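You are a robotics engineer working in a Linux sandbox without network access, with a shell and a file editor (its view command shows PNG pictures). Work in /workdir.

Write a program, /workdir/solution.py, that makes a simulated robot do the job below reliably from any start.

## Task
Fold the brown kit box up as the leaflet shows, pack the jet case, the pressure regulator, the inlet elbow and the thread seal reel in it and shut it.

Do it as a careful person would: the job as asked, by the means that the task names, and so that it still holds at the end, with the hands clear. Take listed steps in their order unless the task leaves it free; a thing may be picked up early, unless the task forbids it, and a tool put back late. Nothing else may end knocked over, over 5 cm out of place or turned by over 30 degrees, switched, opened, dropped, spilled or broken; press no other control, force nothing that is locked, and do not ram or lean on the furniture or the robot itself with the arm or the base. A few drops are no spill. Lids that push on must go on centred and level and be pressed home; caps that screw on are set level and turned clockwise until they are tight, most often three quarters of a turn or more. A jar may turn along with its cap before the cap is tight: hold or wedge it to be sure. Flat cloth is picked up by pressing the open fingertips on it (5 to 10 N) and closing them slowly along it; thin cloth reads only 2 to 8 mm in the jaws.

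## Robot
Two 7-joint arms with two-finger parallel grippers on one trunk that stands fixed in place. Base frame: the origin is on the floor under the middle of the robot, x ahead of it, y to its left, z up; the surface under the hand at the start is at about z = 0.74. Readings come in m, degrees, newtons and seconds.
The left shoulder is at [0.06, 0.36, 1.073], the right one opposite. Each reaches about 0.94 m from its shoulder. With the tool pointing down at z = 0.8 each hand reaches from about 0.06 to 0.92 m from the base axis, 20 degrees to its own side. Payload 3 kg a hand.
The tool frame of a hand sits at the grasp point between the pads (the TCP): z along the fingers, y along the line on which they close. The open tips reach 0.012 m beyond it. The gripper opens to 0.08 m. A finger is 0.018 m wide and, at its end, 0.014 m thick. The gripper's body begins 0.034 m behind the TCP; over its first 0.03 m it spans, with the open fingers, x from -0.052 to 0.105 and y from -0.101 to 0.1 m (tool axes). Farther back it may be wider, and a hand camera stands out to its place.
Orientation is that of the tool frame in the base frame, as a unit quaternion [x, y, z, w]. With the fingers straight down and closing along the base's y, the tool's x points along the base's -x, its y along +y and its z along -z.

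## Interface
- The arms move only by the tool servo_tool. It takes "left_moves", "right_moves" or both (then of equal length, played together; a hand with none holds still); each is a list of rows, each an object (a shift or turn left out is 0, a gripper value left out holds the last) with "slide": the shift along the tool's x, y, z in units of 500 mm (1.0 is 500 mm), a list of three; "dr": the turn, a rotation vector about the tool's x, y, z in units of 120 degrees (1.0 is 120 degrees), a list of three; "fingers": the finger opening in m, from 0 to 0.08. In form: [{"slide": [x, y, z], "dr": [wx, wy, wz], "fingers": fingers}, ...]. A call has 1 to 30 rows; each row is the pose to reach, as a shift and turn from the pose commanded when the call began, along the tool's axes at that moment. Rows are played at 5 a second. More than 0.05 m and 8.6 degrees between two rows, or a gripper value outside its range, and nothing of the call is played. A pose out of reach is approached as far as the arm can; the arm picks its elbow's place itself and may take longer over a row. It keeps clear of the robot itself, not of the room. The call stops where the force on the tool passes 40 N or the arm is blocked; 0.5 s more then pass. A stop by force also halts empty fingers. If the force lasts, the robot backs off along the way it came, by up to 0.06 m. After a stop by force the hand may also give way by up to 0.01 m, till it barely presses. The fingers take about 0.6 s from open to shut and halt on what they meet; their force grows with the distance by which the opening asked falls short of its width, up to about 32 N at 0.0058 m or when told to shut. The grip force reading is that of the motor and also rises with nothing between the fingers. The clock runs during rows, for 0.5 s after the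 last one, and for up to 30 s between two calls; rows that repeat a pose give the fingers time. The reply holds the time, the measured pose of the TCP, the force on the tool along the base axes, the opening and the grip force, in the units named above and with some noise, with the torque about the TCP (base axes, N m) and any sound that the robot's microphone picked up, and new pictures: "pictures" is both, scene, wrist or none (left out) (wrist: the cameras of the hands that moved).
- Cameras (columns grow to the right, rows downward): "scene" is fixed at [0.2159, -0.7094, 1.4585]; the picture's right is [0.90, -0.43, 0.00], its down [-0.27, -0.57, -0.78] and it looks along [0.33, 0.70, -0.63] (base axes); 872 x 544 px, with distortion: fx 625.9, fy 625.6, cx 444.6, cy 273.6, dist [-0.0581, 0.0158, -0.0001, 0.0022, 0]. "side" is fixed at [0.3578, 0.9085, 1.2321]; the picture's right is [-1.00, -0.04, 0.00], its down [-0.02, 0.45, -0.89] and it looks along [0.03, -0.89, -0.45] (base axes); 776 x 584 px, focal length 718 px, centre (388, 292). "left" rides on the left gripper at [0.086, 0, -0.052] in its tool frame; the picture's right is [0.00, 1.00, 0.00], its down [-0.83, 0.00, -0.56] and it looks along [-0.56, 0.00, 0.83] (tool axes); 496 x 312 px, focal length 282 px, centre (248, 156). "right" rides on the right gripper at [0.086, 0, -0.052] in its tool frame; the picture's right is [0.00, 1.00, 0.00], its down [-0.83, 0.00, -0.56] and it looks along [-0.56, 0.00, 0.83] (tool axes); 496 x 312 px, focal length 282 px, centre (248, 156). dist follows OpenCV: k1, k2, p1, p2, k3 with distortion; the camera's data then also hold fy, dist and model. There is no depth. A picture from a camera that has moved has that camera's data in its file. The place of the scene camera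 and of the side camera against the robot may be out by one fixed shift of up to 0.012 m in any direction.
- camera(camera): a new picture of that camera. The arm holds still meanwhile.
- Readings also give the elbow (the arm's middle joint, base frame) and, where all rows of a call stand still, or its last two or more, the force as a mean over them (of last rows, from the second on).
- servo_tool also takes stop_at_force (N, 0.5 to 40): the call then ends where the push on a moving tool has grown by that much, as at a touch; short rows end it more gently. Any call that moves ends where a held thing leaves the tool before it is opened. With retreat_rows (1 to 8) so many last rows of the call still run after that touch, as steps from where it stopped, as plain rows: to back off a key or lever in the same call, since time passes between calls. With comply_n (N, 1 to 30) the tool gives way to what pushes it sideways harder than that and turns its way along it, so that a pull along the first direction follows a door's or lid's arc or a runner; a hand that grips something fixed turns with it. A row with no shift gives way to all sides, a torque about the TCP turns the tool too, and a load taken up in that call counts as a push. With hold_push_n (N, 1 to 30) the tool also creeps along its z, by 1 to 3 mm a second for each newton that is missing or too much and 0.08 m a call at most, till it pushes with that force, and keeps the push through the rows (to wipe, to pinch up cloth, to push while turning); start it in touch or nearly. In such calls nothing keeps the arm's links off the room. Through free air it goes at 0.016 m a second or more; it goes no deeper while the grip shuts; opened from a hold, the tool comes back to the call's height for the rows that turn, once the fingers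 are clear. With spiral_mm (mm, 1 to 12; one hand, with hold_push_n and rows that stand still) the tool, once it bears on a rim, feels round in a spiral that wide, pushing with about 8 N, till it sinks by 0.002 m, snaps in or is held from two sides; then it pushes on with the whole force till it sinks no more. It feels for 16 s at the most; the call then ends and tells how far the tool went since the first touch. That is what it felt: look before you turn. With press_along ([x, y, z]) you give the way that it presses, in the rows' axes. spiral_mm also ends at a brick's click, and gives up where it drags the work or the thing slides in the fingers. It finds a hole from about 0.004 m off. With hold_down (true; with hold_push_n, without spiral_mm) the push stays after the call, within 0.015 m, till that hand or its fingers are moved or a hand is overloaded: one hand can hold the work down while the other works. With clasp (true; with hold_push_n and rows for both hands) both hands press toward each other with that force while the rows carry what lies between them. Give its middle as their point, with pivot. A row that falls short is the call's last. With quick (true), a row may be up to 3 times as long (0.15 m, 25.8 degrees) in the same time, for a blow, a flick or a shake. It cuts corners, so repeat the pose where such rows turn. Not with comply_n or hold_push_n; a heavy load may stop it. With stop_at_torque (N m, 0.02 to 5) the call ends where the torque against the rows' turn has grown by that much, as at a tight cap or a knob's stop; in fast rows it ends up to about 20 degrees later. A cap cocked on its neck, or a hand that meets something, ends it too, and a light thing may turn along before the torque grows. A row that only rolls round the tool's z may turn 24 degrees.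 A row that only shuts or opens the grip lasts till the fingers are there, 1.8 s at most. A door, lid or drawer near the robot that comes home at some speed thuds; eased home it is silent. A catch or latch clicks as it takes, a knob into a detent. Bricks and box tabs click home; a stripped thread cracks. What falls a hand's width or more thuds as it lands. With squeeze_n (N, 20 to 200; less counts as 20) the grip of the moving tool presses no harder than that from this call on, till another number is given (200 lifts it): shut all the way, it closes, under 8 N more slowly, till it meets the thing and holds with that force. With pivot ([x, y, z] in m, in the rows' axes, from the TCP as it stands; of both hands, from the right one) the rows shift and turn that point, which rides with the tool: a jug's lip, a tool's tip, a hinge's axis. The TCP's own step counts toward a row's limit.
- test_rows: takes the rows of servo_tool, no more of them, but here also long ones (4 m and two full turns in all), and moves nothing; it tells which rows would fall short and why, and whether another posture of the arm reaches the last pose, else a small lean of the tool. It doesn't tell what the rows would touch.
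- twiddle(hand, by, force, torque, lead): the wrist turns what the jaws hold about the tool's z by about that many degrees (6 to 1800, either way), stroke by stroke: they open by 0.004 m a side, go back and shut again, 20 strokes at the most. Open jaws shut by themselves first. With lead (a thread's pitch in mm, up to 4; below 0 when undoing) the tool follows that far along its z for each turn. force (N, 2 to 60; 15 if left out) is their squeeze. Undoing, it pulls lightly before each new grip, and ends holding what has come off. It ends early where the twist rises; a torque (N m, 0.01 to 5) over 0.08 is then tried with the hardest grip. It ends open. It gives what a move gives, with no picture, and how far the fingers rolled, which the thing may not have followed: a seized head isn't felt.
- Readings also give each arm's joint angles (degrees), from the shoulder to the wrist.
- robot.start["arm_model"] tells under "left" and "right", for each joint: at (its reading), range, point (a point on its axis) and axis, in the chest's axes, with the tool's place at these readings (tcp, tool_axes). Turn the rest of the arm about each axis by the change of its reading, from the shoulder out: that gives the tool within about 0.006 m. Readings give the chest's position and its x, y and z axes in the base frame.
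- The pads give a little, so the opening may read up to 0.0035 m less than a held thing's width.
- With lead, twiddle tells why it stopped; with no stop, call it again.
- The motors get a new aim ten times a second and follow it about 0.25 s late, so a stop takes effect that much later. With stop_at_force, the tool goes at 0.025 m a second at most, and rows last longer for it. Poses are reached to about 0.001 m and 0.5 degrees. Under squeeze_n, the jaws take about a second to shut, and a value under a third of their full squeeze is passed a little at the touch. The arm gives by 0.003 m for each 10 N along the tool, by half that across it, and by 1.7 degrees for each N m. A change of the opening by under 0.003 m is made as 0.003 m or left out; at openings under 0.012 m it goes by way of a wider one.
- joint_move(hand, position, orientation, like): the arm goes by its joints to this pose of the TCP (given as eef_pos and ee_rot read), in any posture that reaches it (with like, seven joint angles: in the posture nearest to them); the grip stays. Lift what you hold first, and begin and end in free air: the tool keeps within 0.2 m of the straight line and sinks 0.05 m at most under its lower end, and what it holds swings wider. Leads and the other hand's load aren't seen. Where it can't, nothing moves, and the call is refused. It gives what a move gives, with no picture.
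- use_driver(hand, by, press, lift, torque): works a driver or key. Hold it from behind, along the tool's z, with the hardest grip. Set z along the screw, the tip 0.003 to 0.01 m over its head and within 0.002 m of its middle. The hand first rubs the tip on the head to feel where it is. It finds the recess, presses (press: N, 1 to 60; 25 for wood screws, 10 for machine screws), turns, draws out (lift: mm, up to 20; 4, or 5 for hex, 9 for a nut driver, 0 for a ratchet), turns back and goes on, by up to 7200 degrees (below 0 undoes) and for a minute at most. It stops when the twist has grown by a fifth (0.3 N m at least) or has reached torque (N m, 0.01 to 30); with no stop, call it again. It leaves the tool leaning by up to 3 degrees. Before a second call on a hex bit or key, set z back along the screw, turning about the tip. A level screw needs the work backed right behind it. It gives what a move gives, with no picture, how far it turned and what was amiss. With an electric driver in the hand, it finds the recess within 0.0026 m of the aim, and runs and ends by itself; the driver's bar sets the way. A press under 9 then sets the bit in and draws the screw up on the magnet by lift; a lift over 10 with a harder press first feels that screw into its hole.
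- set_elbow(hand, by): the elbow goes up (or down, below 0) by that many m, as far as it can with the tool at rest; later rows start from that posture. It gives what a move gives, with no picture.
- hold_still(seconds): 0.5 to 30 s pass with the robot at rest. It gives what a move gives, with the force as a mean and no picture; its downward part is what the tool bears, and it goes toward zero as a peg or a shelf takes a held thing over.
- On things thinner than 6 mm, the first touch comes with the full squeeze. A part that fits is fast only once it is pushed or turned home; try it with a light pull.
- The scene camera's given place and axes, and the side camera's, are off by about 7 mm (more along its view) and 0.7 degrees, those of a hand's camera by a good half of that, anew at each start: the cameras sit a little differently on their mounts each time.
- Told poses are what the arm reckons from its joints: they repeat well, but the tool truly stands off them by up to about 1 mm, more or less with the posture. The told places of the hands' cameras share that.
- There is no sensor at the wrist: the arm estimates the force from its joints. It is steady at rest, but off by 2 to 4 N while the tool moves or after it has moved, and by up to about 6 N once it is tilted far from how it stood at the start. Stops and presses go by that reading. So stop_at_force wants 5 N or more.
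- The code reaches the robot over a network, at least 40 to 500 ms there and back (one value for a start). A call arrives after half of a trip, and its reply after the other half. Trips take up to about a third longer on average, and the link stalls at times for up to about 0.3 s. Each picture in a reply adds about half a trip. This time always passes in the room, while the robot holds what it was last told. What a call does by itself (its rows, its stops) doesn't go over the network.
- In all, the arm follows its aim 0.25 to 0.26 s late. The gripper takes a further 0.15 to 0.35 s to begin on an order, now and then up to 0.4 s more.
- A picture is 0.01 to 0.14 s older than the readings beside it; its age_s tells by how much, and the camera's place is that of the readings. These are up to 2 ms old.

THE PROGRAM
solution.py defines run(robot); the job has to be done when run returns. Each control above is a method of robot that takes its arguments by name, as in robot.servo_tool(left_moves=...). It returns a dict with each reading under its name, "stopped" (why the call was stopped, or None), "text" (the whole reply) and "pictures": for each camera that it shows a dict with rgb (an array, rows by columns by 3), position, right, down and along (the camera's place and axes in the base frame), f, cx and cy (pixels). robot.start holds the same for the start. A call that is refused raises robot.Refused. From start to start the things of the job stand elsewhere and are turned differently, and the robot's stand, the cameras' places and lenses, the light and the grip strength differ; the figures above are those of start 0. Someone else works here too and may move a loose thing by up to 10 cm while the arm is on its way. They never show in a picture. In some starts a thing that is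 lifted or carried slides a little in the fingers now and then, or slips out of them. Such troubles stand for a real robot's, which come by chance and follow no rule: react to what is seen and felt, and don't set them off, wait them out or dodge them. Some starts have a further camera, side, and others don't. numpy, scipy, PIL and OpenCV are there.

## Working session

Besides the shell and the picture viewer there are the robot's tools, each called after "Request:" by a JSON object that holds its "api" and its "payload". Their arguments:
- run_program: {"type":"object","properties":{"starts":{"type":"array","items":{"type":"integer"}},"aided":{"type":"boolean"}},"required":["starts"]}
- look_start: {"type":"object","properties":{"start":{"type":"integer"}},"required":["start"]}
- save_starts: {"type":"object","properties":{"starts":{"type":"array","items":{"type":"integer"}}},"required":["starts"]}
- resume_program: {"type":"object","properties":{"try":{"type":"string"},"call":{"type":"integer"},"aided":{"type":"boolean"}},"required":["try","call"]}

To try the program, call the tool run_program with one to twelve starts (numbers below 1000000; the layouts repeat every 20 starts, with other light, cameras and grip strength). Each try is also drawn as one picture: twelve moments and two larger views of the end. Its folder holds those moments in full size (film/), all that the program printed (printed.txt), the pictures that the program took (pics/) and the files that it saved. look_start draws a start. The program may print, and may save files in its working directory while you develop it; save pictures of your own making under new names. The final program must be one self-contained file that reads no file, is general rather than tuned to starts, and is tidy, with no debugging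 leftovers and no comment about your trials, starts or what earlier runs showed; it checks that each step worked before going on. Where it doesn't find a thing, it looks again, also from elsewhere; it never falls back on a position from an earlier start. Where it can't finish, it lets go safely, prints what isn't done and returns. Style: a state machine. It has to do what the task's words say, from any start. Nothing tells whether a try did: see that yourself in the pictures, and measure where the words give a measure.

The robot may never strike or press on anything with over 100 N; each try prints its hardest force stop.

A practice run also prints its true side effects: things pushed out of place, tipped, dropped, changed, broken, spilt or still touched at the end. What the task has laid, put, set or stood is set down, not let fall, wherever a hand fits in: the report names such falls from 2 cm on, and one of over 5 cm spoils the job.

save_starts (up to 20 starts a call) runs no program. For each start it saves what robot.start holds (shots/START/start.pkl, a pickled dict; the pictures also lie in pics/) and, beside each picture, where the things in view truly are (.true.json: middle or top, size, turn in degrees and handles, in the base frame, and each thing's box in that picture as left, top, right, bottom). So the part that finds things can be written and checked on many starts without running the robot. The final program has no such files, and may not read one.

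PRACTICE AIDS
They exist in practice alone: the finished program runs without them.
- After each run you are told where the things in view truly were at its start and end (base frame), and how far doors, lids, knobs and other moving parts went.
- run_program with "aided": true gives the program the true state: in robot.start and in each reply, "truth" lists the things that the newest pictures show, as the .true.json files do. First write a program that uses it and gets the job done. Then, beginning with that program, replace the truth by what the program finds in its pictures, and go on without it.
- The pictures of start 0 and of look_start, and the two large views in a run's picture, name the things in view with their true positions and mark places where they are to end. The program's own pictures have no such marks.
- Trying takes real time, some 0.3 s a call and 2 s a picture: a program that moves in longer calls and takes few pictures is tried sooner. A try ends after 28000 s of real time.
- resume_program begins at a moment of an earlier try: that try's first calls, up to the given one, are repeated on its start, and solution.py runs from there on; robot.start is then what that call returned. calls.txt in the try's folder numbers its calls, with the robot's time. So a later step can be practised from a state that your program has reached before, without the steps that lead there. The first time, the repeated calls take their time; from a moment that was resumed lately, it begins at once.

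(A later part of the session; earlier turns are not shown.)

```bash
cd /workdir && cat build.py dev.py sm.py ed.py sh.sh lg.sh fv.py
```

```text
import sys,glob
# build.py [final] [stop=a,b] [resume=RUN:CALL] [from=state] [max=N] [keep=1]
A=dict((a.split('=')+[''])[:2] for a in sys.argv[1:])
src='\n\n'.join(open(f).read().rstrip('\n')+'\n' for f in('p1_base.py','p2_model.py','p3_vision.py','p4_site.py','p5_arms.py','p6_job.py'))
if 'final' not in A:
    R=None
    if 'resume' in A:
        r,n=A['resume'].split(':'); f=glob.glob(f'runs/{r}*/state_{n}_*.b64') or glob.glob(f'runs/{r}*/state_*_{n}.b64')
        if f: f=sorted(f,key=lambda x:int(x.split('state_')[1].split('_')[0]))[0]; print(f); R=open(f).read()
        else:
            import pickle,zlib,base64
            site=pickle.loads(zlib.decompress(base64.b64decode(open(sorted(glob.glob(f'runs/{r}/state_*.b64'))[-1]).read())))['site']
            fh=open(f'runs/{r}/snap.pkl','rb')
            while (S:=pickle.load(fh))['n']<int(n): pass
            S['site']=site; print(S['n'],S['state']); R=base64.b64encode(zlib.compress(pickle.dumps(S))).decode()
    src+=f"\nSTOP_AT={A.get('stop','').split(',')!r}\nMAX_TROUBLE={int(A.get('max',2))}\nKEEP={int(A.get('keep',1))}\nPEEK={A.get('peek','')!r}\nFROM={A.get('from')!r}\nRESUME={R!r}\n"+open('dev.py').read()
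    if 'extra' in A: src+=open(A['extra']).read()
open('solution.py','w').write(src); compile(src,'solution.py','exec')


# ================= development harness
import pickle, base64, zlib, traceback, time
np.set_printoptions(precision=1, suppress=True, linewidth=200)
_LOG = open('log.txt', 'w')
class _Stop(BaseException): pass
class _Proxy:
    def __init__(s, robot, n): s._r = robot; s.n = n; s.start = robot.start; s.Refused = robot.Refused; s.T = {}; s.seen = {}; s.clock = robot.start['clock']; s.last = robot.start
    def __getattr__(s, name):
        f = getattr(s._r, name)
        def call(**k):
            pickle.dump(dict(_snap(_J), state=_ST[-1], site=None), _SN); _SN.flush()
            try: r = f(**k)
            except s.Refused as e:
                s.n += 1; log('REFUSED', name, e); raise
            s.n += 1; s.clock = r.get('clock', s.clock); s.last = r
            if name == 'camera': s.T.update({t['name'].replace('brown kit box ', ''): dict(t, n=s.n) for t in r.get('truth', [])})
            extra = [l for l in r['text'].split('\n') if l and not l.startswith(('left_', 'right_', 'left joints', 'right joints', 'chest', 'clock', 'stops'))]
            if name in ('servo_tool', 'joint_move', 'set_elbow'):
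                for h in HANDS:
                    if h + '_moves' in k or k.get('hand') == h:
                        p = vec(*r[h + '_eef_pos']); b = _J.box
                        F = vec(*r[h + '_force'])
                        _LOG.write(f"      #{s.n} t{s.clock:.0f} {name[2] if name[2]=='t' else name[0]} {h[0]} {(b.local(p) if b else p)*1000} F{F@b.axes() if b else F} w{r[h+'_gripper_width']*1000:.1f} q{[round(a) for a in r[h+'_joint angles']]}".replace(', ', ' ') + s.changes(r) + '\n')
            if extra and name != 'camera': log('  txt', str(extra)[:260])
            if name == 'camera' and k['camera'] != 'scene' and (PEEK == '1' or _ST[-1] in PEEK.split(',')): s.camera(camera='scene')
            return r
        return call
    def changes(s, r):
        out = ''
        for t in r.get('truth', []):
            n = t['name'].replace('brown kit box ', ''); v = t.get('now')
            if v is not None and abs(v - s.seen.get(n, 0)) > 2: s.seen[n] = v; out += ' ' + ''.join(w[0] for w in n.split()).upper() + f'={v:.0f}'
            if n == 'brown kit box':
                v = vec(*t['centre'], t['yaw'] / 1000 * 1.5)
                if np.abs(v - s.seen.get(n, 0)).max() > 0.0025: s.seen[n] = v; out += f" B{t['centre']}{t['yaw']}"
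        return out
def log(*a):
    _LOG.write(f'#{_P.n} t{_P.clock:.0f} ' + ' '.join(map(str, a)) + '\n'); _LOG.flush()
def _tname(k, flip):
    if isinstance(k, str): return {'front': 'front wall', 'top': 'wall top', 'inner': 'inner wall', 'back': 'back wall', 'lid': 'lid', 'flap': 'lid flap'}.get(k)
    side = 'right' if k[1] * flip > 0 else 'left'
    return side + {'side': ' side', 'wing': ' lid wing'}.get(k[0], (' front ear' if k[-1] < 0 else ' back ear'))
def _short(k): return k if isinstance(k, str) else k[0][0].upper() + ''.join('nf'[v > 0] if i == 0 else 'FB'[v > 0] for i, v in enumerate(k[1:]))
def report(tag, box, since):
    T = {n: t for n, t in _P.T.items() if t['n'] >= since}; B = T.get('brown kit box'); s = box.state
    out = f"{tag} ({s['x']:.3f},{s['y']:.3f},{s['yaw']:.1f})"
    if B: out += f" err({(s['x']-B['centre'][0])*1000:.1f},{(s['y']-B['centre'][1])*1000:.1f},{wrap(s['yaw']-B['yaw'],180):.1f}) tilt{B['tilt']}"
    for k in PANELS:
        t = T.get(_tname(k, box.flip), {}).get('now')
        if abs(s[k]) > 1.5 or (t is not None and abs(t) > 1.5): out += f" {_short(k)}={s[k]:.0f}" + ('' if t is None else f'/{t:.0f}')
    log(out)
_fit = fit_box
def fit_box(views, box, slack, *a, **k):
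    r = _fit(views, box, slack, *a, **k)
    if 'unknown' in k: return r
    report(f'  fit n{r[1]} sh{share_of_table(views, r[0]):.3f}', r[0], _P.n - len(views) * (2 if PEEK == '1' or _ST[-1] in PEEK.split(',') else 1) + 1)
    pickle.dump(dict(views=[v.pic for v in views], before=(box.state, box.flip), after=r[0].state, slack=slack, mounts=_J.mounts, T=_P.T), open(f'fit_{_P.n}.pkl', 'wb')) if KEEP else 0
    return r
_vinit = View.__init__
def _vi(s, picture, hand, mounts, opening): _vinit(s, picture, hand, mounts, opening); s.pic = (picture, hand, opening)
View.__init__ = _vi
_note = Skills.note_parts
def _np(self, views, grid):
    f = _note(self, views, grid)
    log('  parts', *[f"{n.split()[-1]}({p[0]:.3f},{p[1]:.3f},{a:.0f})" + (f"err{(p-_P.T[n]['centre'][:2])*1000}{wrap(a-_P.T[n]['yaw'],PARTS[n].period):.0f}" if n in _P.T else '') for n, (m, p, a) in f.items()])
    return f
Skills.note_parts = _np
_SN = open('snap.pkl', 'wb')
def _snap(self):
    d = {k: v for k, v in self.__dict__.items() if k not in ('arms', 'box', 'site', 'check', 'load')}
    return dict(d=d, box=self.box and (self.box.state, self.box.flip), site=self.site and self.site.__dict__, aim={h: tuple(p) for h, p in self.arms.aim.items()}, n=_P.n)
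def _wrap_state(name):
    f = getattr(Job, name)
    def g(self):
        S = dict(_snap(self), state=name)
        open(f'state_{_P.n}_{name}.b64', 'wb').write(base64.b64encode(zlib.compress(pickle.dumps(S))))
        log('STATE', name); _ST.append(name)
        if name in STOP_AT: raise _Stop()
        try: return f(self)
        except Trouble as e:
            log('TROUBLE', name, str(e)[:200], [f'{fr.name}' for fr in traceback.extract_tb(e.__traceback__)][1:5]); _P.troubles = getattr(_P, '_t', None)
            _TR.append(name)
            if len(_TR) > MAX_TROUBLE: raise _Stop()
            raise
    setattr(Job, name, g)
_TR = []; _ST = ['']
for _n in STEPS: _wrap_state(_n)
_Proxy._t = None
def run(robot):
    global _P, _J
    S = RESUME and pickle.loads(zlib.decompress(base64.b64decode(RESUME)))
    _P = _Proxy(robot, S['n'] if S else 0); _J = job = Job(_P); state = 'survey'
    if S:
        job.__dict__.update(S['d']); state = FROM or S['state']
        if S['box']: job.box = Box(0, 0, 0, S['box'][1]).but(S['box'][0])
        if S['site']: job.site = Site.__new__(Site); job.site.__dict__.update(S['site'])
        job.arms.aim = {h: Pose(*p) for h, p in S['aim'].items()}
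    try: job.run(state)
    except _Stop: print('stopped by harness', _TR)
    except Exception: log(traceback.format_exc()); print(traceback.format_exc()[-600:])
    log('END')
# sm.py RUN : per start, per state: duration, max force, fits
import sys,re,glob,numpy as np
for d in sorted(glob.glob(f'runs/{sys.argv[1]}*')):
    L=open(d+'/log.txt').read().split('\n'); out=[]; cur=None
    for l in L:
        m=re.match(r'#(\d+) t(\d+) STATE (\w+)',l)
        if m: cur=[m[3],int(m[2]),0,0,0,int(m[1])]; out.append(cur); continue
        if cur is None: continue
        m=re.search(r'F\[([^\]]*)\]',l)
        if m: cur[2]=max(cur[2],np.linalg.norm([float(x) for x in m[1].split()]))
        if ' fit ' in l:
            cur[3]+=1; e=re.search(r'err\(([^)]*)\)',l)
            if e: cur[4]=max(cur[4],*[abs(float(x)) for x in e[1].split(',')[:2]])
    end=int(re.search(r' t(\d+)',[l for l in L if l][-1])[1]) if L[-2].startswith('#') else 0
    T=[c[1] for c in out]+[end]
    print(d[5:],' '.join(f"{c[0][:6]}#{c[5]}:{T[i+1]-c[1]}s/F{c[2]:.0f}/{c[3]}f/e{c[4]:.0f}" for i,c in enumerate(out) if T[i+1]-c[1]>4 and c[0] not in('survey','clear')))
    for l in L:
        if re.search('TROUBLE|REFUSED|Error|txt',l) and not re.search(r"heard: click|can: row 1'|as much as was asked",l) and not ('txt' in l and ('passed its limit' in l or 'short by' in l and 0)): print('     ',l[:230])
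def sub(f,*pairs):
    s=open(f).read()
    for a,b in zip(pairs[::2],pairs[1::2]):
        assert s.count(a)==1,(s.count(a),a)
        s=s.replace(a,b)
    open(f,'w').write(s)
def method(f,name,new):
    import re
    s=open(f).read(); m=re.search(r'^( *)def '+name+r'\(.*?(?=^\1(def |# )|^\S|\Z)' if True else '',s,re.S|re.M)
    i=m.start(); ind=m.group(1); L=s[i:].split('\n'); n=1
    while n<len(L) and (not L[n].strip() or L[n].startswith(ind+' ')): n+=1
    while not L[n-1].strip(): n-=1
    open(f,'w').write(s[:i]+new.strip('\n')+('\n' if new.strip() else '')+'\n'.join(L[n+(0 if new.strip() else 1):]))
#!/bin/bash
# compact log: sh.sh RUN from to
N=9999 ./lg.sh "$1" "$2" "$3" 400 | sed -E 's/ S[fn]=[^ ]+//g; s/ E[fn][FB]=[^ ]+//g; s/ (top|inner|front)=[^ ]+//g; s/ q\[[^]]*\]//; s/(-?[0-9]+)\.[0-9]? /\1 /g; s/(-?[0-9]+)\.[0-9]?\]/\1]/g' | grep -E "${G:-.}" | cut -c1-${4:-170} | head -${N:-60}
#!/bin/bash
# lg.sh RUN_startN [from-regex] [to-regex] : log with moves;  lg.sh -s RUN : summary of all starts
if [ "$1" = -s ]; then for d in runs/$2_*; do echo "== $d: $(grep -E 'STATE' $d/log.txt | tail -1 | cut -c1-40) $(tail -1 $d/log.txt | cut -c1-30) catches:$(grep -c CATCH $d/log.txt)"; grep -E 'TROUBLE|REFUSED|Error|txt' $d/log.txt | grep -v 'heard: click' | cut -c1-${3:-210}; done
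else sed -n "/${2:-STATE}/,/${3:-END}/p" runs/$1/log.txt | cut -c1-${4:-190} | sed 's/^      //; s/  */ /g; s/\[ /[/g' | head -${N:-60}; fi
# fv.py RUN_start calls... : overlay fitted model on the views of fit_N.pkl
import sys,pickle,glob
exec(''.join(open(f).read()+'\n' for f in('p1_base.py','p2_model.py','p3_vision.py','p4_site.py')))
def loadfit(run,n):
    d=pickle.load(open(glob.glob(f'runs/{run}*/fit_{n}.pkl')[0],'rb')); V=[View(p,h,d['mounts'],o) for p,h,o in d['views']]
    return d,V,Box(0,0,0,d['before'][1]).but(d['before'][0]),Box(0,0,0,d['before'][1]).but(d['after'])
if __name__=='__main__':
  ims=[]
  for a in sys.argv[1:]:
    if not a.isdigit(): run=a; continue
    d,V,b0,b=loadfit(run,a)
    for v in V:
        im=np.uint8(v.rgb[:,:,::-1]).copy()
        cv2.drawContours(im,cv2.findContours(v.silhouette(b),cv2.RETR_LIST,cv2.CHAIN_APPROX_NONE)[0],-1,(255,0,255),1); cv2.putText(im,f'{run} {a}',(3,12),0,0.4,(0,255,255)); ims.append(im)
  c=min(3,len(ims)) if len(ims)!=4 else 2
  while len(ims)%c: ims.append(ims[0]*0)
  cv2.imwrite('tmp/a.png',np.vstack([np.hstack(ims[i:i+c]) for i in range(0,len(ims),c)]))
```

```bash
cd /workdir && N=70 ./sh.sh 064_start2 'STATE near_side' 'STATE shift' 150; grep -n -B3 -A3 'out of reach' runs/064_start4/log.txt | cut -c1-260 | head -30
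```

```text
#52 t73 STATE near_side
#53 t76 s l [-19 278 172] F[0 -1 0 ] w0.0
#53 t76 s r [-19 -160 172] F[1 0 0] w0.0
#55 t76 fit n359 sh0.001 (0.558,-0.165,-6.7) err(-0.8,-0.4,0.3) tilt0
#56 t81 s r [8 -135 121] F[0 -1 1] w80.1
#57 t84 s r [20 -125 44] F[0 0 0] w80.1
#58 t86 s r [20 -125 16] F[-3 0 15] w80.1
#59 t87 s r [20 -125 16] F[-4 1 21] w80.1
#60 t89 s l [-0 199 172] F[0 0 -0] w0.0
#61 t89 fit n186 sh0.000 (0.558,-0.166,-6.9) err(-1.1,-0.7,0.1) tilt0
#62 t93 s l [-114 -17 27] F[-0 -0 0] w80.1
#63 t95 s l [-110 -18 15] F[-1 0 0] w80.1
#64 t96 s l [-104 -18 14] F[-4 0 0 ] w80.1
#65 t97 s l [-102 -18 13] F[-7 0 0 ] w80 B[0.562, -0.166, 0.741]-7.0
#66 t98 s l [-100 -18 13] F[-11 2 1] w80.1
#67 t99 s l [-99 -17 13] F[-12 3 2] w80 B[0.566, -0.168, 0.741]-8.0
#68 t104 s l [-112 -17 71] F[0 -0 -0] w80.1
#69 t107 s l [0 198 172] F[-0 -0 0] w0.0
#70 t107 fit n187 sh0.000 (0.565,-0.168,-8.3) err(-1.1,-0.4,-0.3) tilt0
#71 t110 s l [-114 -19 27] F[-0 -0 0] w80.1
#72 t112 s l [-111 -18 14] F[-0 -1 0] w80.1
#73 t113 s l [-106 -19 14 ] F[-8 0 1] w80.1
#74 t114 s l [-105 -19 13] F[-12 1 1 ] w80.1
#75 t115 s l [-104 -19 13] F[-13 2 1] w80.1
#76 t116 s l [-103 -19 14 ] F[-14 2 2] w80.1
#77 t120 s l [-113 -17 71] F[0 -0 -0] w80.1
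#78 t122 s l [0 199 173] F[0 -0 0] w0.0
#79 t122 fit n186 sh0.000 (0.567,-0.169,-9.3) err(-0.9,-0.3,-0.3) tilt0
#80 t126 s l [-114 -18 26] F[-0 -0 -0] w79.7
#81 t128 s l [-110 -17 14] F[-1 0 -0] w79.7
#82 t130 s l [-106 -18 13] F[-10 2 0] w80.1
#83 t131 s l [-104 -17 13] F[-12 3 2 ] w80 B[0.569, -0.17, 0.741]-10.0
#84 t132 s l [-103 -17 13] F[-12 4 2 ] w80.1
#85 t132 s l [-103 -17 13] F[-13 4 2] w80.1
#86 t133 s l [-102 -17 13] F[-13 4 2] w80.1
#87 t134 s l [-101 -17 13] F[-14 5 3] w80 B[0.573, -0.172, 0.741]-11.0
#88 t138 s l [-113 -17 71] F[-0 -1 0] w79.7
#89 t141 s l [-0 199 172] F[-0 -1 -0] w0.0
#90 t141 fit n187 sh0.000 (0.572,-0.173,-11.3) err(-0.6,-0.6,-0.3) tilt0
#91 t144 s l [-114 -18 28] F[-0 -1 0] w79.7
#92 t146 s l [-110 -18 14] F[-0 -0 0] w79.7
#93 t148 s l [-106 -19 14 ] F[-8 0 1] w80.1
#94 t149 s l [-105 -18 13] F[-12 2 2] w80.1
#95 t150 s l [-104 -18 13] F[-13 3 2] w80.1
#96 t150 s l [-104 -18 13] F[-13 3 3 ] w80.1
#97 t151 s l [-103 -18 13] F[-13 3 2] w80 B[0.576, -0.173, 0.741]-12.0
#98 t152 s l [-102 -18 13] F[-13 4 2] w80.1
#99 t153 s l [-102 -18 13] F[-13 4 3 ] w80.1
#100 t157 s l [-114 -18 72 ] F[-0 -0 0] w79 LS=3
#101 t159 s l [0 200 173] F[-0 -1 -0] w0.0
#102 t159 fit n186 sh0.000 (0.576,-0.174,-13.0) err(-0.9,-0.9,-0.0) tilt0
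#103 t163 s l [-113 -17 27] F[0 -0 1 ] w79.7
#104 t165 s l [-110 -18 14] F[-1 -0 -1] w79.7
#105 t166 s l [-106 -18 13] F[-9 2 1] w80.1
#106 t167 s l [-104 -17 13] F[-13 2 2] w80.1
#107 t168 s l [-103 -17 13] F[-14 2 2] w80 B[0.579, -0.174, 0.741]-13.0
#108 t169 s l [-103 -17 13] F[-16 4 3] w80.1
#109 t174 s l [-113 -17 72] F[0 -1 -0] w79 LS=29
#110 t176 s l [0 200 172] F[-0 -0 -0] w0.0
#111 t176 fit n175 sh0.000 (0.578,-0.175,-13.7) err(-1.0,-0.7,0.3) tilt0
#112 t179 s l [-114 -18 21 ] F[-0 -1 -0] w80.1
#113 t182 s l [-56 -17 55] F[-3 -1 0] w80 LS=91
#114 t184 s l [-23 -17 39] F[-8 2 13] w80 LS=143 LFE=-6 LBE=-5
#115 t185 s l [-20 -17 35] F[-13 4 16] w80 LS=148 LFE=-18 LBE=-18
#116 t186 s l [-19 -17 34] F[-12 4 17] w80 LS=150 LFE=-25 LBE=-25
#117 t187 s l [-19 -17 33] F[-13 4 17] w80 LFE=-31 LBE=-31
#118 t188 s l [-18 -17 32] F[-10 3 18] w80 LS=154 LFE=-38 LBE=-38
#119 t188 s l [-17 -17 30] F[-8 4 19] w80 LS=157 LFE=-47 LBE=-48
#121 t192 s l [-80 -17 86] F[0 0 -1] w80 LS=91 LFE=-32 LBE=-32
#122 t195 s l [0 198 173] F[-0 -1 -0] w0.0
210-      #206 t358 s r [  0.2 -73.1  29.9] F[-1.7  6.   4.2] w9.4 q[58 32 -26 131 15 25 19] IW=101 WT=79
211-      #208 t360 s r [  0.2 -73.1  29.9] F[-3.4  3.5 18.3] w9.4 q[59 32 -28 131 16 25 17]
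212-      #210 t363 s r [  0.2 -72.7  32.7] F[ 1.1  0.2 -0.7] w30.4 q[57 31 -26 132 18 24 16] IW=107 WT=71
213:#210 t363   txt ["right hand out of reach, approached as far as the arm can: row 1 (row 1: the arm can't take that pose from this posture; short by 0.0 m and 3.0 degrees)"]
214-      #211 t368 s r [ -1.  -71.7  99.9] F[ 0.8  2.6 -1.7] w80.0 q[14 18 7 136 72 35 -135]
215-      #212 t371 s r [ -0.  -82.1  62.9] F[-6.3 -1.9 28.4] w80.0 q[13 24 7 134 75 35 -142]
216-      #213 t372 s r [ -0.3 -81.6  66.3] F[ 1.6 -0.2  0.4] w79.8 q[13 23 7 134 75 34 -141]
```

```bash
cd /workdir && python3 sm.py 064; python3 sm.py 063 | cut -c1-420
```

```text
064_start0 calibr#6:14s/F4/1f/e0 near_s#75:74s/F28/5f/e1 shift#117:21s/F5/1f/e0 far_si#130:72s/F26/5f/e1 ears#172:94s/F26/1f/e1 ears#213:40s/F24/2f/e1 ears#236:22s/F25/1f/e0
      #46 t70 TROUBLE clear the jet case is not between the fingers ['clear', 'pick']
      #225 t404 TROUBLE ears the card is not between the fingers ['ears', 'fold_ear', 'pinch_card']
      #246 t440 TROUBLE ears the card is not between the fingers ['ears', 'fold_ear', 'pinch_card']
064_start1 calibr#6:13s/F3/1f/e2 near_s#40:64s/F27/5f/e2 shift#79:21s/F3/1f/e1 far_si#94:64s/F27/5f/e2 ears#133:90s/F25/1f/e2 ears#175:8s/F2/1f/e1 front_#180:34s/F16/3f/e2 roll_o#198:32s/F22/1f/e2 back_w#215:98s/F24/5f/e2 wings#264:106s/F29/8f/e2 flap#330:71s/F23/4f/e2 pack#367:25s/F3/1f/e1 pack#380:24s/F3/1f/e1 pack#394:23s/F3/1f/e1 pack#407:23s/F2/1f/e1 raise_#420:58s/F23/3f/e3 shut#449:27s/F5/0f/e0 verify#461:7s/F4/1f/e1
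      #456 t815   txt ['left hand out of reach, approached as far as the arm can: row 3 (row 3: the arm would meet the other arm; short by 0.003 m and 0.0 degrees)']
      #457 t816   txt ['left hand out of reach, approached as far as the arm can: row 1 (row 1: the arm would meet the other arm; short by 0.005 m and 0.0 degrees)']
      #458 t816   txt ['left hand out of reach, approached as far as the arm can: row 1 (row 1: the arm would meet the other arm; short by 0.004 m and 0.0 degrees)']
064_start2 calibr#6:14s/F2/1f/e0 near_s#52:122s/F23/8f/e1 shift#123:19s/F2/1f/e0 far_si#136:83s/F24/6f/e2 ears#187:91s/F25/1f/e0 ears#228:8s/F2/1f/e1 front_#233:37s/F16/3f/e3 roll_o#252:31s/F21/1f/e2 back_w#267:98s/F25/5f/e2 wings#314:117s/F27/8f/e2 flap#385:71s/F24/4f/e2 pack#422:26s/F2/1f/e1 pack#436:22s/F2/1f/e3 pack#452:41s/F2/1f/e1 pack#475:26s/F2/1f/e1 pack#488:24s/F2/1f/e1 raise_#501:63s/F24/3f/e2 shut#532:26s/F3/0f/e0 verify#542:11s/F2/1f/e2
      #442 t789 TROUBLE pack the pressure regulator is not between the fingers ['pack', 'pick']
064_start4 calibr#6:13s/F2/1f/e1 near_s#43:63s/F25/5f/e1 shift#82:20s/F2/1f/e1 far_si#95:64s/F26/5f/e1 ears#135:90s/F26/1f/e1 ears#176:8s/F3/1f/e1 front_#181:34s/F17/3f/e4 roll_o#199:44s/F29/2f/e2 front_#225:17s/F14/2f/e1 roll_o#233:48s/F22/2f/e10 front_#263:17s/F16/2f/e6 roll_o#271:34s/F22/1f/e6
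      #210 t363   txt ["right hand out of reach, approached as far as the arm can: row 1 (row 1: the arm can't take that pose from this posture; short by 0.0 m and 3.0 degrees)"]
      #215 t374 TROUBLE roll_over the tabs are not home ['roll_over', 'expect']
      #235 t414   txt ['stopped in row 23 (right hand): the held thing left the tool; the commanded pose is now the measured one']
      #253 t439 TROUBLE roll_over the tabs are not home ['roll_over', 'expect']
      #288 t502 TROUBLE roll_over the tabs are not home ['roll_over', 'expect']
063_start12 calibr#6:14s/F3/1f/e1 near_s#51:68s/F25/5f/e2 shift#91:20s/F2/1f/e0 far_si#104:69s/F25/5f/e1 ears#145:92s/F26/1f/e1 ears#185:7s/F4/1f/e0 front_#189:36s/F17/3f/e3 roll_o#206:30s/F21/1f/e1 back_w#220:100s/F24/5f/e1 wings#268:101s/F26/7f/e2 flap#329:82s/F24/4f/e2 flap#373:54s/F24/3f/e2 flap#402:40s/F24/2f/e1
      #362 t664   txt ['left hand out of reach, approached as far as the arm can: row 5 (row 5: the arm would meet the other arm; short by 0.027 m and 3.0 degrees)']
      #362 t664 TROUBLE flap left hand out of reach, approached as far as the arm can: row 5 (row 5: the arm would meet the other arm; short by 0.027 m and 3.0 degrees) ['flap', 'check_cover', 'travel', 'travel']
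      #392 t719   txt ['left hand out of reach, approached as far as the arm can: row 5 (row 5: the arm would meet the other arm; short by 0.024 m and 3.0 degrees)']
      #392 t719 TROUBLE flap left hand out of reach, approached as far as the arm can: row 5 (row 5: the arm would meet the other arm; short by 0.024 m and 3.0 degrees) ['flap', 'check_cover', 'travel', 'travel']
      #421 t772   txt ['left hand out of reach, approached as far as the arm can: row 5 (row 5: the arm would meet the other arm; short by 0.027 m and 3.0 degrees)']
      #421 t772 TROUBLE flap left hand out of reach, approached as far as the arm can: row 5 (row 5: the arm would meet the other arm; short by 0.027 m and 3.0 degrees) ['flap', 'check_cover', 'travel', 'travel']
063_start19 calibr#6:17s/F2/1f/e0 near_s#40:78s/F24/5f/e1 shift#80:25s/F2/1f/e0 far_si#92:78s/F23/5f/e1 ears#132:99s/F27/1f/e0 ears#172:8s/F1/1f/e1 front_#176:41s/F15/3f/e4 roll_o#195:35s/F25/1f/e2 back_w#210:114s/F23/5f/e2 wings#258:130s/F27/8f/e2 flap#328:24s/F2/1f/e2 flap#341:80s/F23/4f/e2 flap#378:45s/F25/2f/e2
      #329 t678 TROUBLE flap stopped in row 2 (left hand): the force on the tool passed its limit at 40 N (the readings are from after the stop); the commanded pose is now the measured one ['flap', 'take_flap', 'inspect', 'travel']
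      #368 t765   txt ['left hand out of reach, approached as far as the arm can: row 5 (row 5: the arm would meet the other arm; short by 0.025 m and 3.0 degrees)']
      #368 t765 TROUBLE flap left hand out of reach, approached as far as the arm can: row 5 (row 5: the arm would meet the other arm; short by 0.025 m and 3.0 degrees) ['flap', 'check_cover', 'travel', 'travel']
      #397 t825   txt ['left hand out of reach, approached as far as the arm can: row 5 (row 5: the arm would meet the other arm; short by 0.027 m and 3.0 degrees)']
      #397 t825 TROUBLE flap left hand out of reach, approached as far as the arm can: row 5 (row 5: the arm would meet the other arm; short by 0.027 m and 3.0 degrees) ['flap', 'check_cover', 'travel', 'travel']
063_start7 calibr#6:20s/F2/1f/e0 near_s#45:74s/F28/5f/e1 shift#85:21s/F3/1f/e0 far_si#97:71s/F24/5f/e1 ears#135:98s/F24/1f/e0 ears#175:7s/F3/1f/e1 front_#179:39s/F17/3f/e3 roll_o#197:37s/F21/1f/e2 back_w#214:107s/F24/5f/e2 wings#261:124s/F27/8f/e2 flap#328:90s/F25/4f/e2 flap#372:55s/F25/3f/e2 flap#400:46s/F23/2f/e1
      #360 t727   txt ['right hand out of reach, approached as far as the arm can: row 5 (row 5: the arm would meet the other arm; short by 0.03 m and 4.0 degrees)']
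      #360 t727 TROUBLE flap right hand out of reach, approached as far as the arm can: row 5 (row 5: the arm would meet the other arm; short by 0.03 m and 4.0 degrees) ['flap', 'check_cover', 'travel', 'travel']
      #391 t787   txt ['right hand out of reach, approached as far as the arm can: row 5 (row 5: the arm would meet the other arm; short by 0.021 m and 3.0 degrees)']
      #391 t787 TROUBLE flap right hand out of reach, approached as far as the arm can: row 5 (row 5: the arm would meet the other arm; short by 0.021 m and 3.0 degrees) ['flap', 'check_cover', 'travel', 'travel']
      #419 t845   txt ['right hand out of reach, approached as far as the arm can: row 5 (row 5: the arm would meet the other arm; short by 0.027 m and 3.0 degrees)']
      #419 t845 TROUBLE flap right hand out of reach, approached as far as the arm can: row 5 (row 5: the arm would meet the other arm; short by 0.027 m and 3.0 degrees) ['flap', 'check_cover', 'travel', 'travel']
063_start9 calibr#6:17s/F2/1f/e1 near_s#79:78s/F23/5f/e1 shift#120:21s/F2/1f/e1 far_si#132:77s/F24/5f/e1 ears#173:99s/F26/1f/e1 ears#213:7s/F3/1f/e0 front_#217:40s/F17/3f/e3 roll_o#235:36s/F22/1f/e1 back_w#252:129s/F22/6f/e2 wings#307:43s/F28/2f/e1 wings#326:27s/F26/2f/e0
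      #46 t72 TROUBLE clear the pressure regulator is not between the fingers ['clear', 'pick']
      #313 t636   txt ['right hand out of reach, approached as far as the arm can: row 5 (row 5: the arm is stretched; short by 0.008 m and 0.0 degrees)']
      #313 t636 TROUBLE wings right hand out of reach, approached as far as the arm can: row 5 (row 5: the arm is stretched; short by 0.008 m and 0.0 degrees) ['wings', 'raise_edge', 'catch_edge', 'travel']
      #336 t687   txt ['right hand out of reach, approached as far as the arm can: row 5 (row 5: the arm is stretched; short by 0.011 m and 0.0 degrees)']
      #336 t687 TROUBLE wings right hand out of reach, approached as far as the arm can: row 5 (row 5: the arm is stretched; short by 0.011 m and 0.0 degrees) ['wings', 'raise_edge', 'catch_edge', 'travel']
```

```bash
cd /workdir && sed -n '/STATE roll_over/,$p' runs/064_start4/log.txt | sed -E 's/ S[fn]=[^ ]+//g; s/ E[fn][FB]=[^ ]+//g; s/^ +//; s/  +/ /g; s/\[ /[/g' | cut -c1-170 | head -62; echo; sed -n '/STATE roll_over/,/STATE back/p' runs/064_start1/log.txt | sed -E 's/ S[fn]=[^ ]+//g; s/ E[fn][FB]=[^ ]+//g; s/^ +//; s/  +/ /g; s/\[ /[/g' | cut -c1-170
```

```text
#199 t342 STATE roll_over
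#200 t347 s r [-0.5 -194.6 50.4] F[-0.7 1.5 -0.4] w60.3 q[1 24 2 136 68 43 -59]
#201 t353 s r [-0. -67.6 28.9] F[1.7 5.6 6.6] w24.6 q[47 29 -17 133 24 20 8] IW=60 FW=90 WT=99 LFE=90 RFE=90 LS=90
#202 t354 s r [0. -73.2 30.5] F[-0.8 -0.7 10.4] w7.6 q[47 29 -17 133 24 20 8] IW=109 WT=72
#204 t356 s r [0. -72.9 30.2] F[1. 4.2 6.9] w8.0 q[52 30 -22 133 19 22 13] IW=105 WT=76
#206 t358 s r [0.2 -73.1 29.9] F[-1.7 6. 4.2] w9.4 q[58 32 -26 131 15 25 19] IW=101 WT=79
#208 t360 s r [0.2 -73.1 29.9] F[-3.4 3.5 18.3] w9.4 q[59 32 -28 131 16 25 17]
#210 t363 s r [0.2 -72.7 32.7] F[1.1 0.2 -0.7] w30.4 q[57 31 -26 132 18 24 16] IW=107 WT=71
#210 t363 txt ["right hand out of reach, approached as far as the arm can: row 1 (row 1: the arm can't take that pose from this posture; short by 0.0 m and 3.0 degrees)"]
#211 t368 s r [-1. -71.7 99.9] F[0.8 2.6 -1.7] w80.0 q[14 18 7 136 72 35 -135]
#212 t371 s r [-0. -82.1 62.9] F[-6.3 -1.9 28.4] w80.0 q[13 24 7 134 75 35 -142]
#213 t372 s r [-0.3 -81.6 66.3] F[1.6 -0.2 0.4] w79.8 q[13 23 7 134 75 34 -141]
#214 t374 s r [-0.7 -204.8 172.7] F[1.1 1.8 0. ] w0.0 q[20 1 -8 144 0 35 -80] RS=89 WT=51 IW=62
#215 t374 fit n109 sh0.000 (0.510,-0.060,1.2) err(-1.8,-1.2,-0.8) tilt0 front=51 top=90/51 inner=45/62
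#215 t374 TROUBLE roll_over the tabs are not home ['roll_over', 'expect']
#216 t376 s l [-0.4 123.3 16.9] F[-0.5 0.9 15.7] w80.0 q[8 35 22 126 87 23 33]
#217 t377 s r [1.3 -205.6 172.7] F[1. 1.4 -0.1] w15.0 q[20 1 -8 144 0 35 -80]
#218 t378 s l [-1.6 124.1 24.3] F[0. 1.8 -0.7] w80.0 q[8 34 22 127 86 23 34]
#219 t383 s l [-21.3 481.3 299.6] F[0.5 1.2 0. ] w80.0 q[-10 -19 2 144 1 55 -9] FW=52 LFE=87 RFE=87
#219 t383 s r [-38.1 -362.6 290.6] F[-1.6 2.5 -1.5] w15.0 q[2 -19 -11 145 -4 54 -5]
#220 t385 s l [-3.5 360.7 429.5] F[-1.1 0.1 1.8] w0.0 q[-4 -1 11 103 3 108 6]
#220 t385 s r [-15.2 -242.8 419.9] F[0.1 0.6 -2.1] w0.0 q[9 -1 -3 104 3 107 6]
#223 t386 s l [16.8 360.6 409.8] F[-1.3 0.9 1. ] w0.0 q[-4 -12 10 119 3 81 5]
#223 t386 s r [4.6 -242.8 399.9] F[-0.5 -0.1 -0.2] w0.0 q[9 -12 -2 120 0 80 7]
#225 t386 fit n678 sh0.000 (0.512,-0.060,1.4) err(-0.3,-1.0,-0.6) tilt0 front=49/52 top=87/51 inner=13/62
#225 t386 STATE roll_over
#225 t386 STATE front_wall
#226 t391 s l [-20.5 280.2 171.9] F[-1.3 1.6 0.5] w0.0 q[5 -1 13 147 1 34 -41]
#226 t391 s r [-20.5 -163.7 161.7] F[-1.8 0.9 -0.2] w0.0 q[17 2 1 146 0 33 -44]
#228 t391 fit n287 sh0.000 (0.511,-0.060,1.7) err(-1.3,-0.9,-0.3) tilt0 front=49/52 top=90/51 inner=16/62
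#229 t396 s l [-5.1 164. 131. ] F[0.5 2. 1. ] w80.0 q[9 13 19 139 59 26 26]
#230 t398 s l [-0.2 123.2 45.2] F[-0. 1.7 0.1] w80.0 q[7 31 23 129 84 24 38]
#231 t401 s l [-0.3 123.1 17.2] F[-3.6 2.3 13.8] w80.0 q[7 36 23 126 87 23 33]
#232 t403 s r [-0.3 -203.5 172.2] F[-0.1 0.8 0.2] w0.0 q[13 2 -1 143 0 35 -80]
#233 t403 fit n151 sh0.000 (0.511,-0.060,1.5) err(-0.5,-1.3,-0.5) tilt0 front=51 top=89/51 inner=14/62
#233 t403 STATE roll_over
#234 t408 s r [-0.4 -199.1 40.9] F[0.6 1.5 -0.4] w59.6 q[6 25 -2 135 70 44 -61]
#235 t414 s r [-0.8 -69.2 26.9] F[-0.3 0.4 -0.5] w34.0 q[49 30 -18 132 30 21 3] B[0.512, -0.049, 0.742]2.0 FW=58 IW=65 WT=46
#235 t414 txt ['stopped in row 23 (right hand): the held thing left the tool; the commanded pose is now the measured one']
#236 t415 s l [-0.9 124.3 17.2] F[-2. 4.2 16.1] w80.0 q[7 36 23 126 86 23 33]
#237 t417 s r [-0.4 -74.4 25.5] F[0. -6.8 -0.1] w27.8 q[51 31 -20 132 28 21 5] FW=53 IW=85 WT=32
#238 t418 s r [-0.3 -77.1 25.4] F[0.3 -3.4 -0.9] w24.6 q[50 30 -20 133 28 21 4] FW=50 IW=110 WT=8
#240 t420 s r [-0.1 -77.2 26.9] F[-2.1 -1.7 -1.1] w24.4 q[56 32 -25 132 23 23 10] IW=103 WT=18 LFE=94 RFE=94
#242 t422 s r [0.2 -77. 29. ] F[-1.2 -0.6 1.3] w22.5 q[61 33 -30 131 19 26 16] FW=53 BW=2 IW=116 WT=4 LFE=101 RFE=101
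#244 t423 s r [0.2 -77.8 23.8] F[-1.2 -1.8 2.2] w21.4 q[60 34 -29 131 19 25 16] FW=55 IW=128 WT=-10 LFE=107 RFE=107
#246 t426 s r [-0.1 -77.7 23.7] F[-1.2 2.6 -1.4] w30.4 q[60 34 -29 131 19 25 16] FW=53 BW=-0 IW=98 WT=22 LFE=93 RFE=92
#247 t431 s r [0.3 -68.2 109.8] F[0.8 1.6 0.1] w79.8 q[21 16 0 136 73 37 -134] IW=73 WT=20 FW=45 LFE=85 RFE=85
#248 t434 s r [-0.1 -76.8 66.1] F[-1.4 -0.6 11.9] w79.8 q[20 23 0 134 77 37 -141] IW=91 WT=30 FW=36 LS=88
#249 t435 s r [-0. -77.3 65.6] F[-6.1 -2.7 19. ] w79.8 q[20 23 0 134 77 37 -141]
#250 t436 s r [0.1 -77.6 65.4] F[-5.9 -2.3 20.8] w79.8 q[20 23 0 134 77 37 -141]
#251 t437 s r [-0. -76.7 72.2] F[-0.1 1.1 0.6] w79.8 q[20 22 0 134 77 36 -140] IW=85 WT=28 FW=40
#252 t439 s r [-0. -200.9 181.7] F[-0.2 0.8 -1.7] w0.0 q[26 0 -13 143 0 36 -80] IW=73 WT=20
#253 t439 fit n228 sh0.004 (0.512,-0.059,1.3) err(0.5,-9.5,-0.7) tilt0 front=47 top=87/20 inner=-1/73
#253 t439 TROUBLE roll_over the tabs are not home ['roll_over', 'expect']
#254 t441 s l [-2.1 122.6 17.2] F[-2.2 4.1 16.4] w80.0 q[7 36 22 126 86 23 33]
#255 t442 s r [-0.3 -202.5 181.9] F[-0.1 0.9 -1.7] w15.0 q[26 0 -13 143 0 36 -80]
#256 t443 s l [-2.9 121.5 25.3] F[0. 1.8 0. ] w80.0 q[7 34 23 127 86 23 35]
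#257 t448 s l [-20.7 479.2 299.4] F[0.1 0.5 -0.5] w80.0 q[-12 -19 3 144 2 55 -9]
#257 t448 s r [-40.1 -361.8 299.7] F[-1.2 1.9 -0.7] w15.0 q[8 -20 -16 144 -7 56 -3]
#258 t450 s l [-3.8 359.1 429.2] F[-0.4 1. 0.8] w0.0 q[-6 -1 12 103 3 108 6]
#258 t450 s r [-17.5 -241.7 429.8] F[1. 0.7 -0.4] w0.0 q[15 -1 -8 103 3 108 6]
#261 t451 s l [15.5 358.3 409.7] F[-1. 0. 1.7] w0.0 q[-6 -12 12 119 3 81 5]

#198 t334 STATE roll_over
#199 t339 s r [-0.8 -195. 50.1] F[4.2 -0.8 3.1] w60.1 q[32 22 -27 143 81 50 -66]
#200 t345 s r [0.1 -67.9 28.4] F[2.5 1.5 4.3] w24.1 q[67 30 -30 138 45 21 -4] IW=60 FW=90 WT=99 LFE=90 RFE=90 LS=90
#201 t346 s r [0. -70.8 29.1] F[1.1 2.7 5.5] w15.8 q[66 29 -29 139 46 21 -5] IW=82 WT=84
#203 t348 s r [0.3 -74.4 30. ] F[-0.4 -0.4 7.7] w7.9 q[72 31 -35 138 39 23 2] IW=109 WT=72
#205 t350 s r [0.3 -74.2 29.6] F[1.4 0.8 6.1] w9.7 q[77 34 -40 137 34 26 9] IW=101 WT=79
#207 t351 s r [0.3 -74.2 29.5] F[-2.5 -2.5 19.2] w9.7 q[78 34 -40 137 35 26 8]
#209 t355 s r [0.4 -73.9 32. ] F[1.2 -1.4 1.6] w30.6 q[76 33 -39 138 36 25 6] WT=77 RS=90
#210 t359 s r [0.2 -67.1 110.1] F[4.7 1.4 0.8] w79.9 q[47 13 -23 143 82 39 -139]
#211 t363 s r [-0.2 -75.6 68.1] F[0.1 -0.3 16.4] w79.9 q[44 20 -21 141 88 41 -146] WT=84 IW=95
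#211 t363 txt ['heard: click, click']
#212 t363 s r [-0.2 -75.4 68. ] F[-1.3 -0.2 22. ] w79.9 q[44 20 -21 141 88 41 -146]
#213 t364 s r [-0.4 -75.9 74.8] F[3.3 -0.7 1.1] w79.9 q[44 18 -21 142 87 41 -145]
#214 t366 s r [-0.4 -199.4 182.6] F[1.3 -0. -0.7] w0.0 q[40 -8 -27 152 -6 35 -73]
#215 t366 fit n164 sh0.000 (0.466,-0.061,0.8) err(-0.2,-1.8,-0.2) tilt0 front=87 top=90/84 inner=90
#215 t366 STATE back_wall
```

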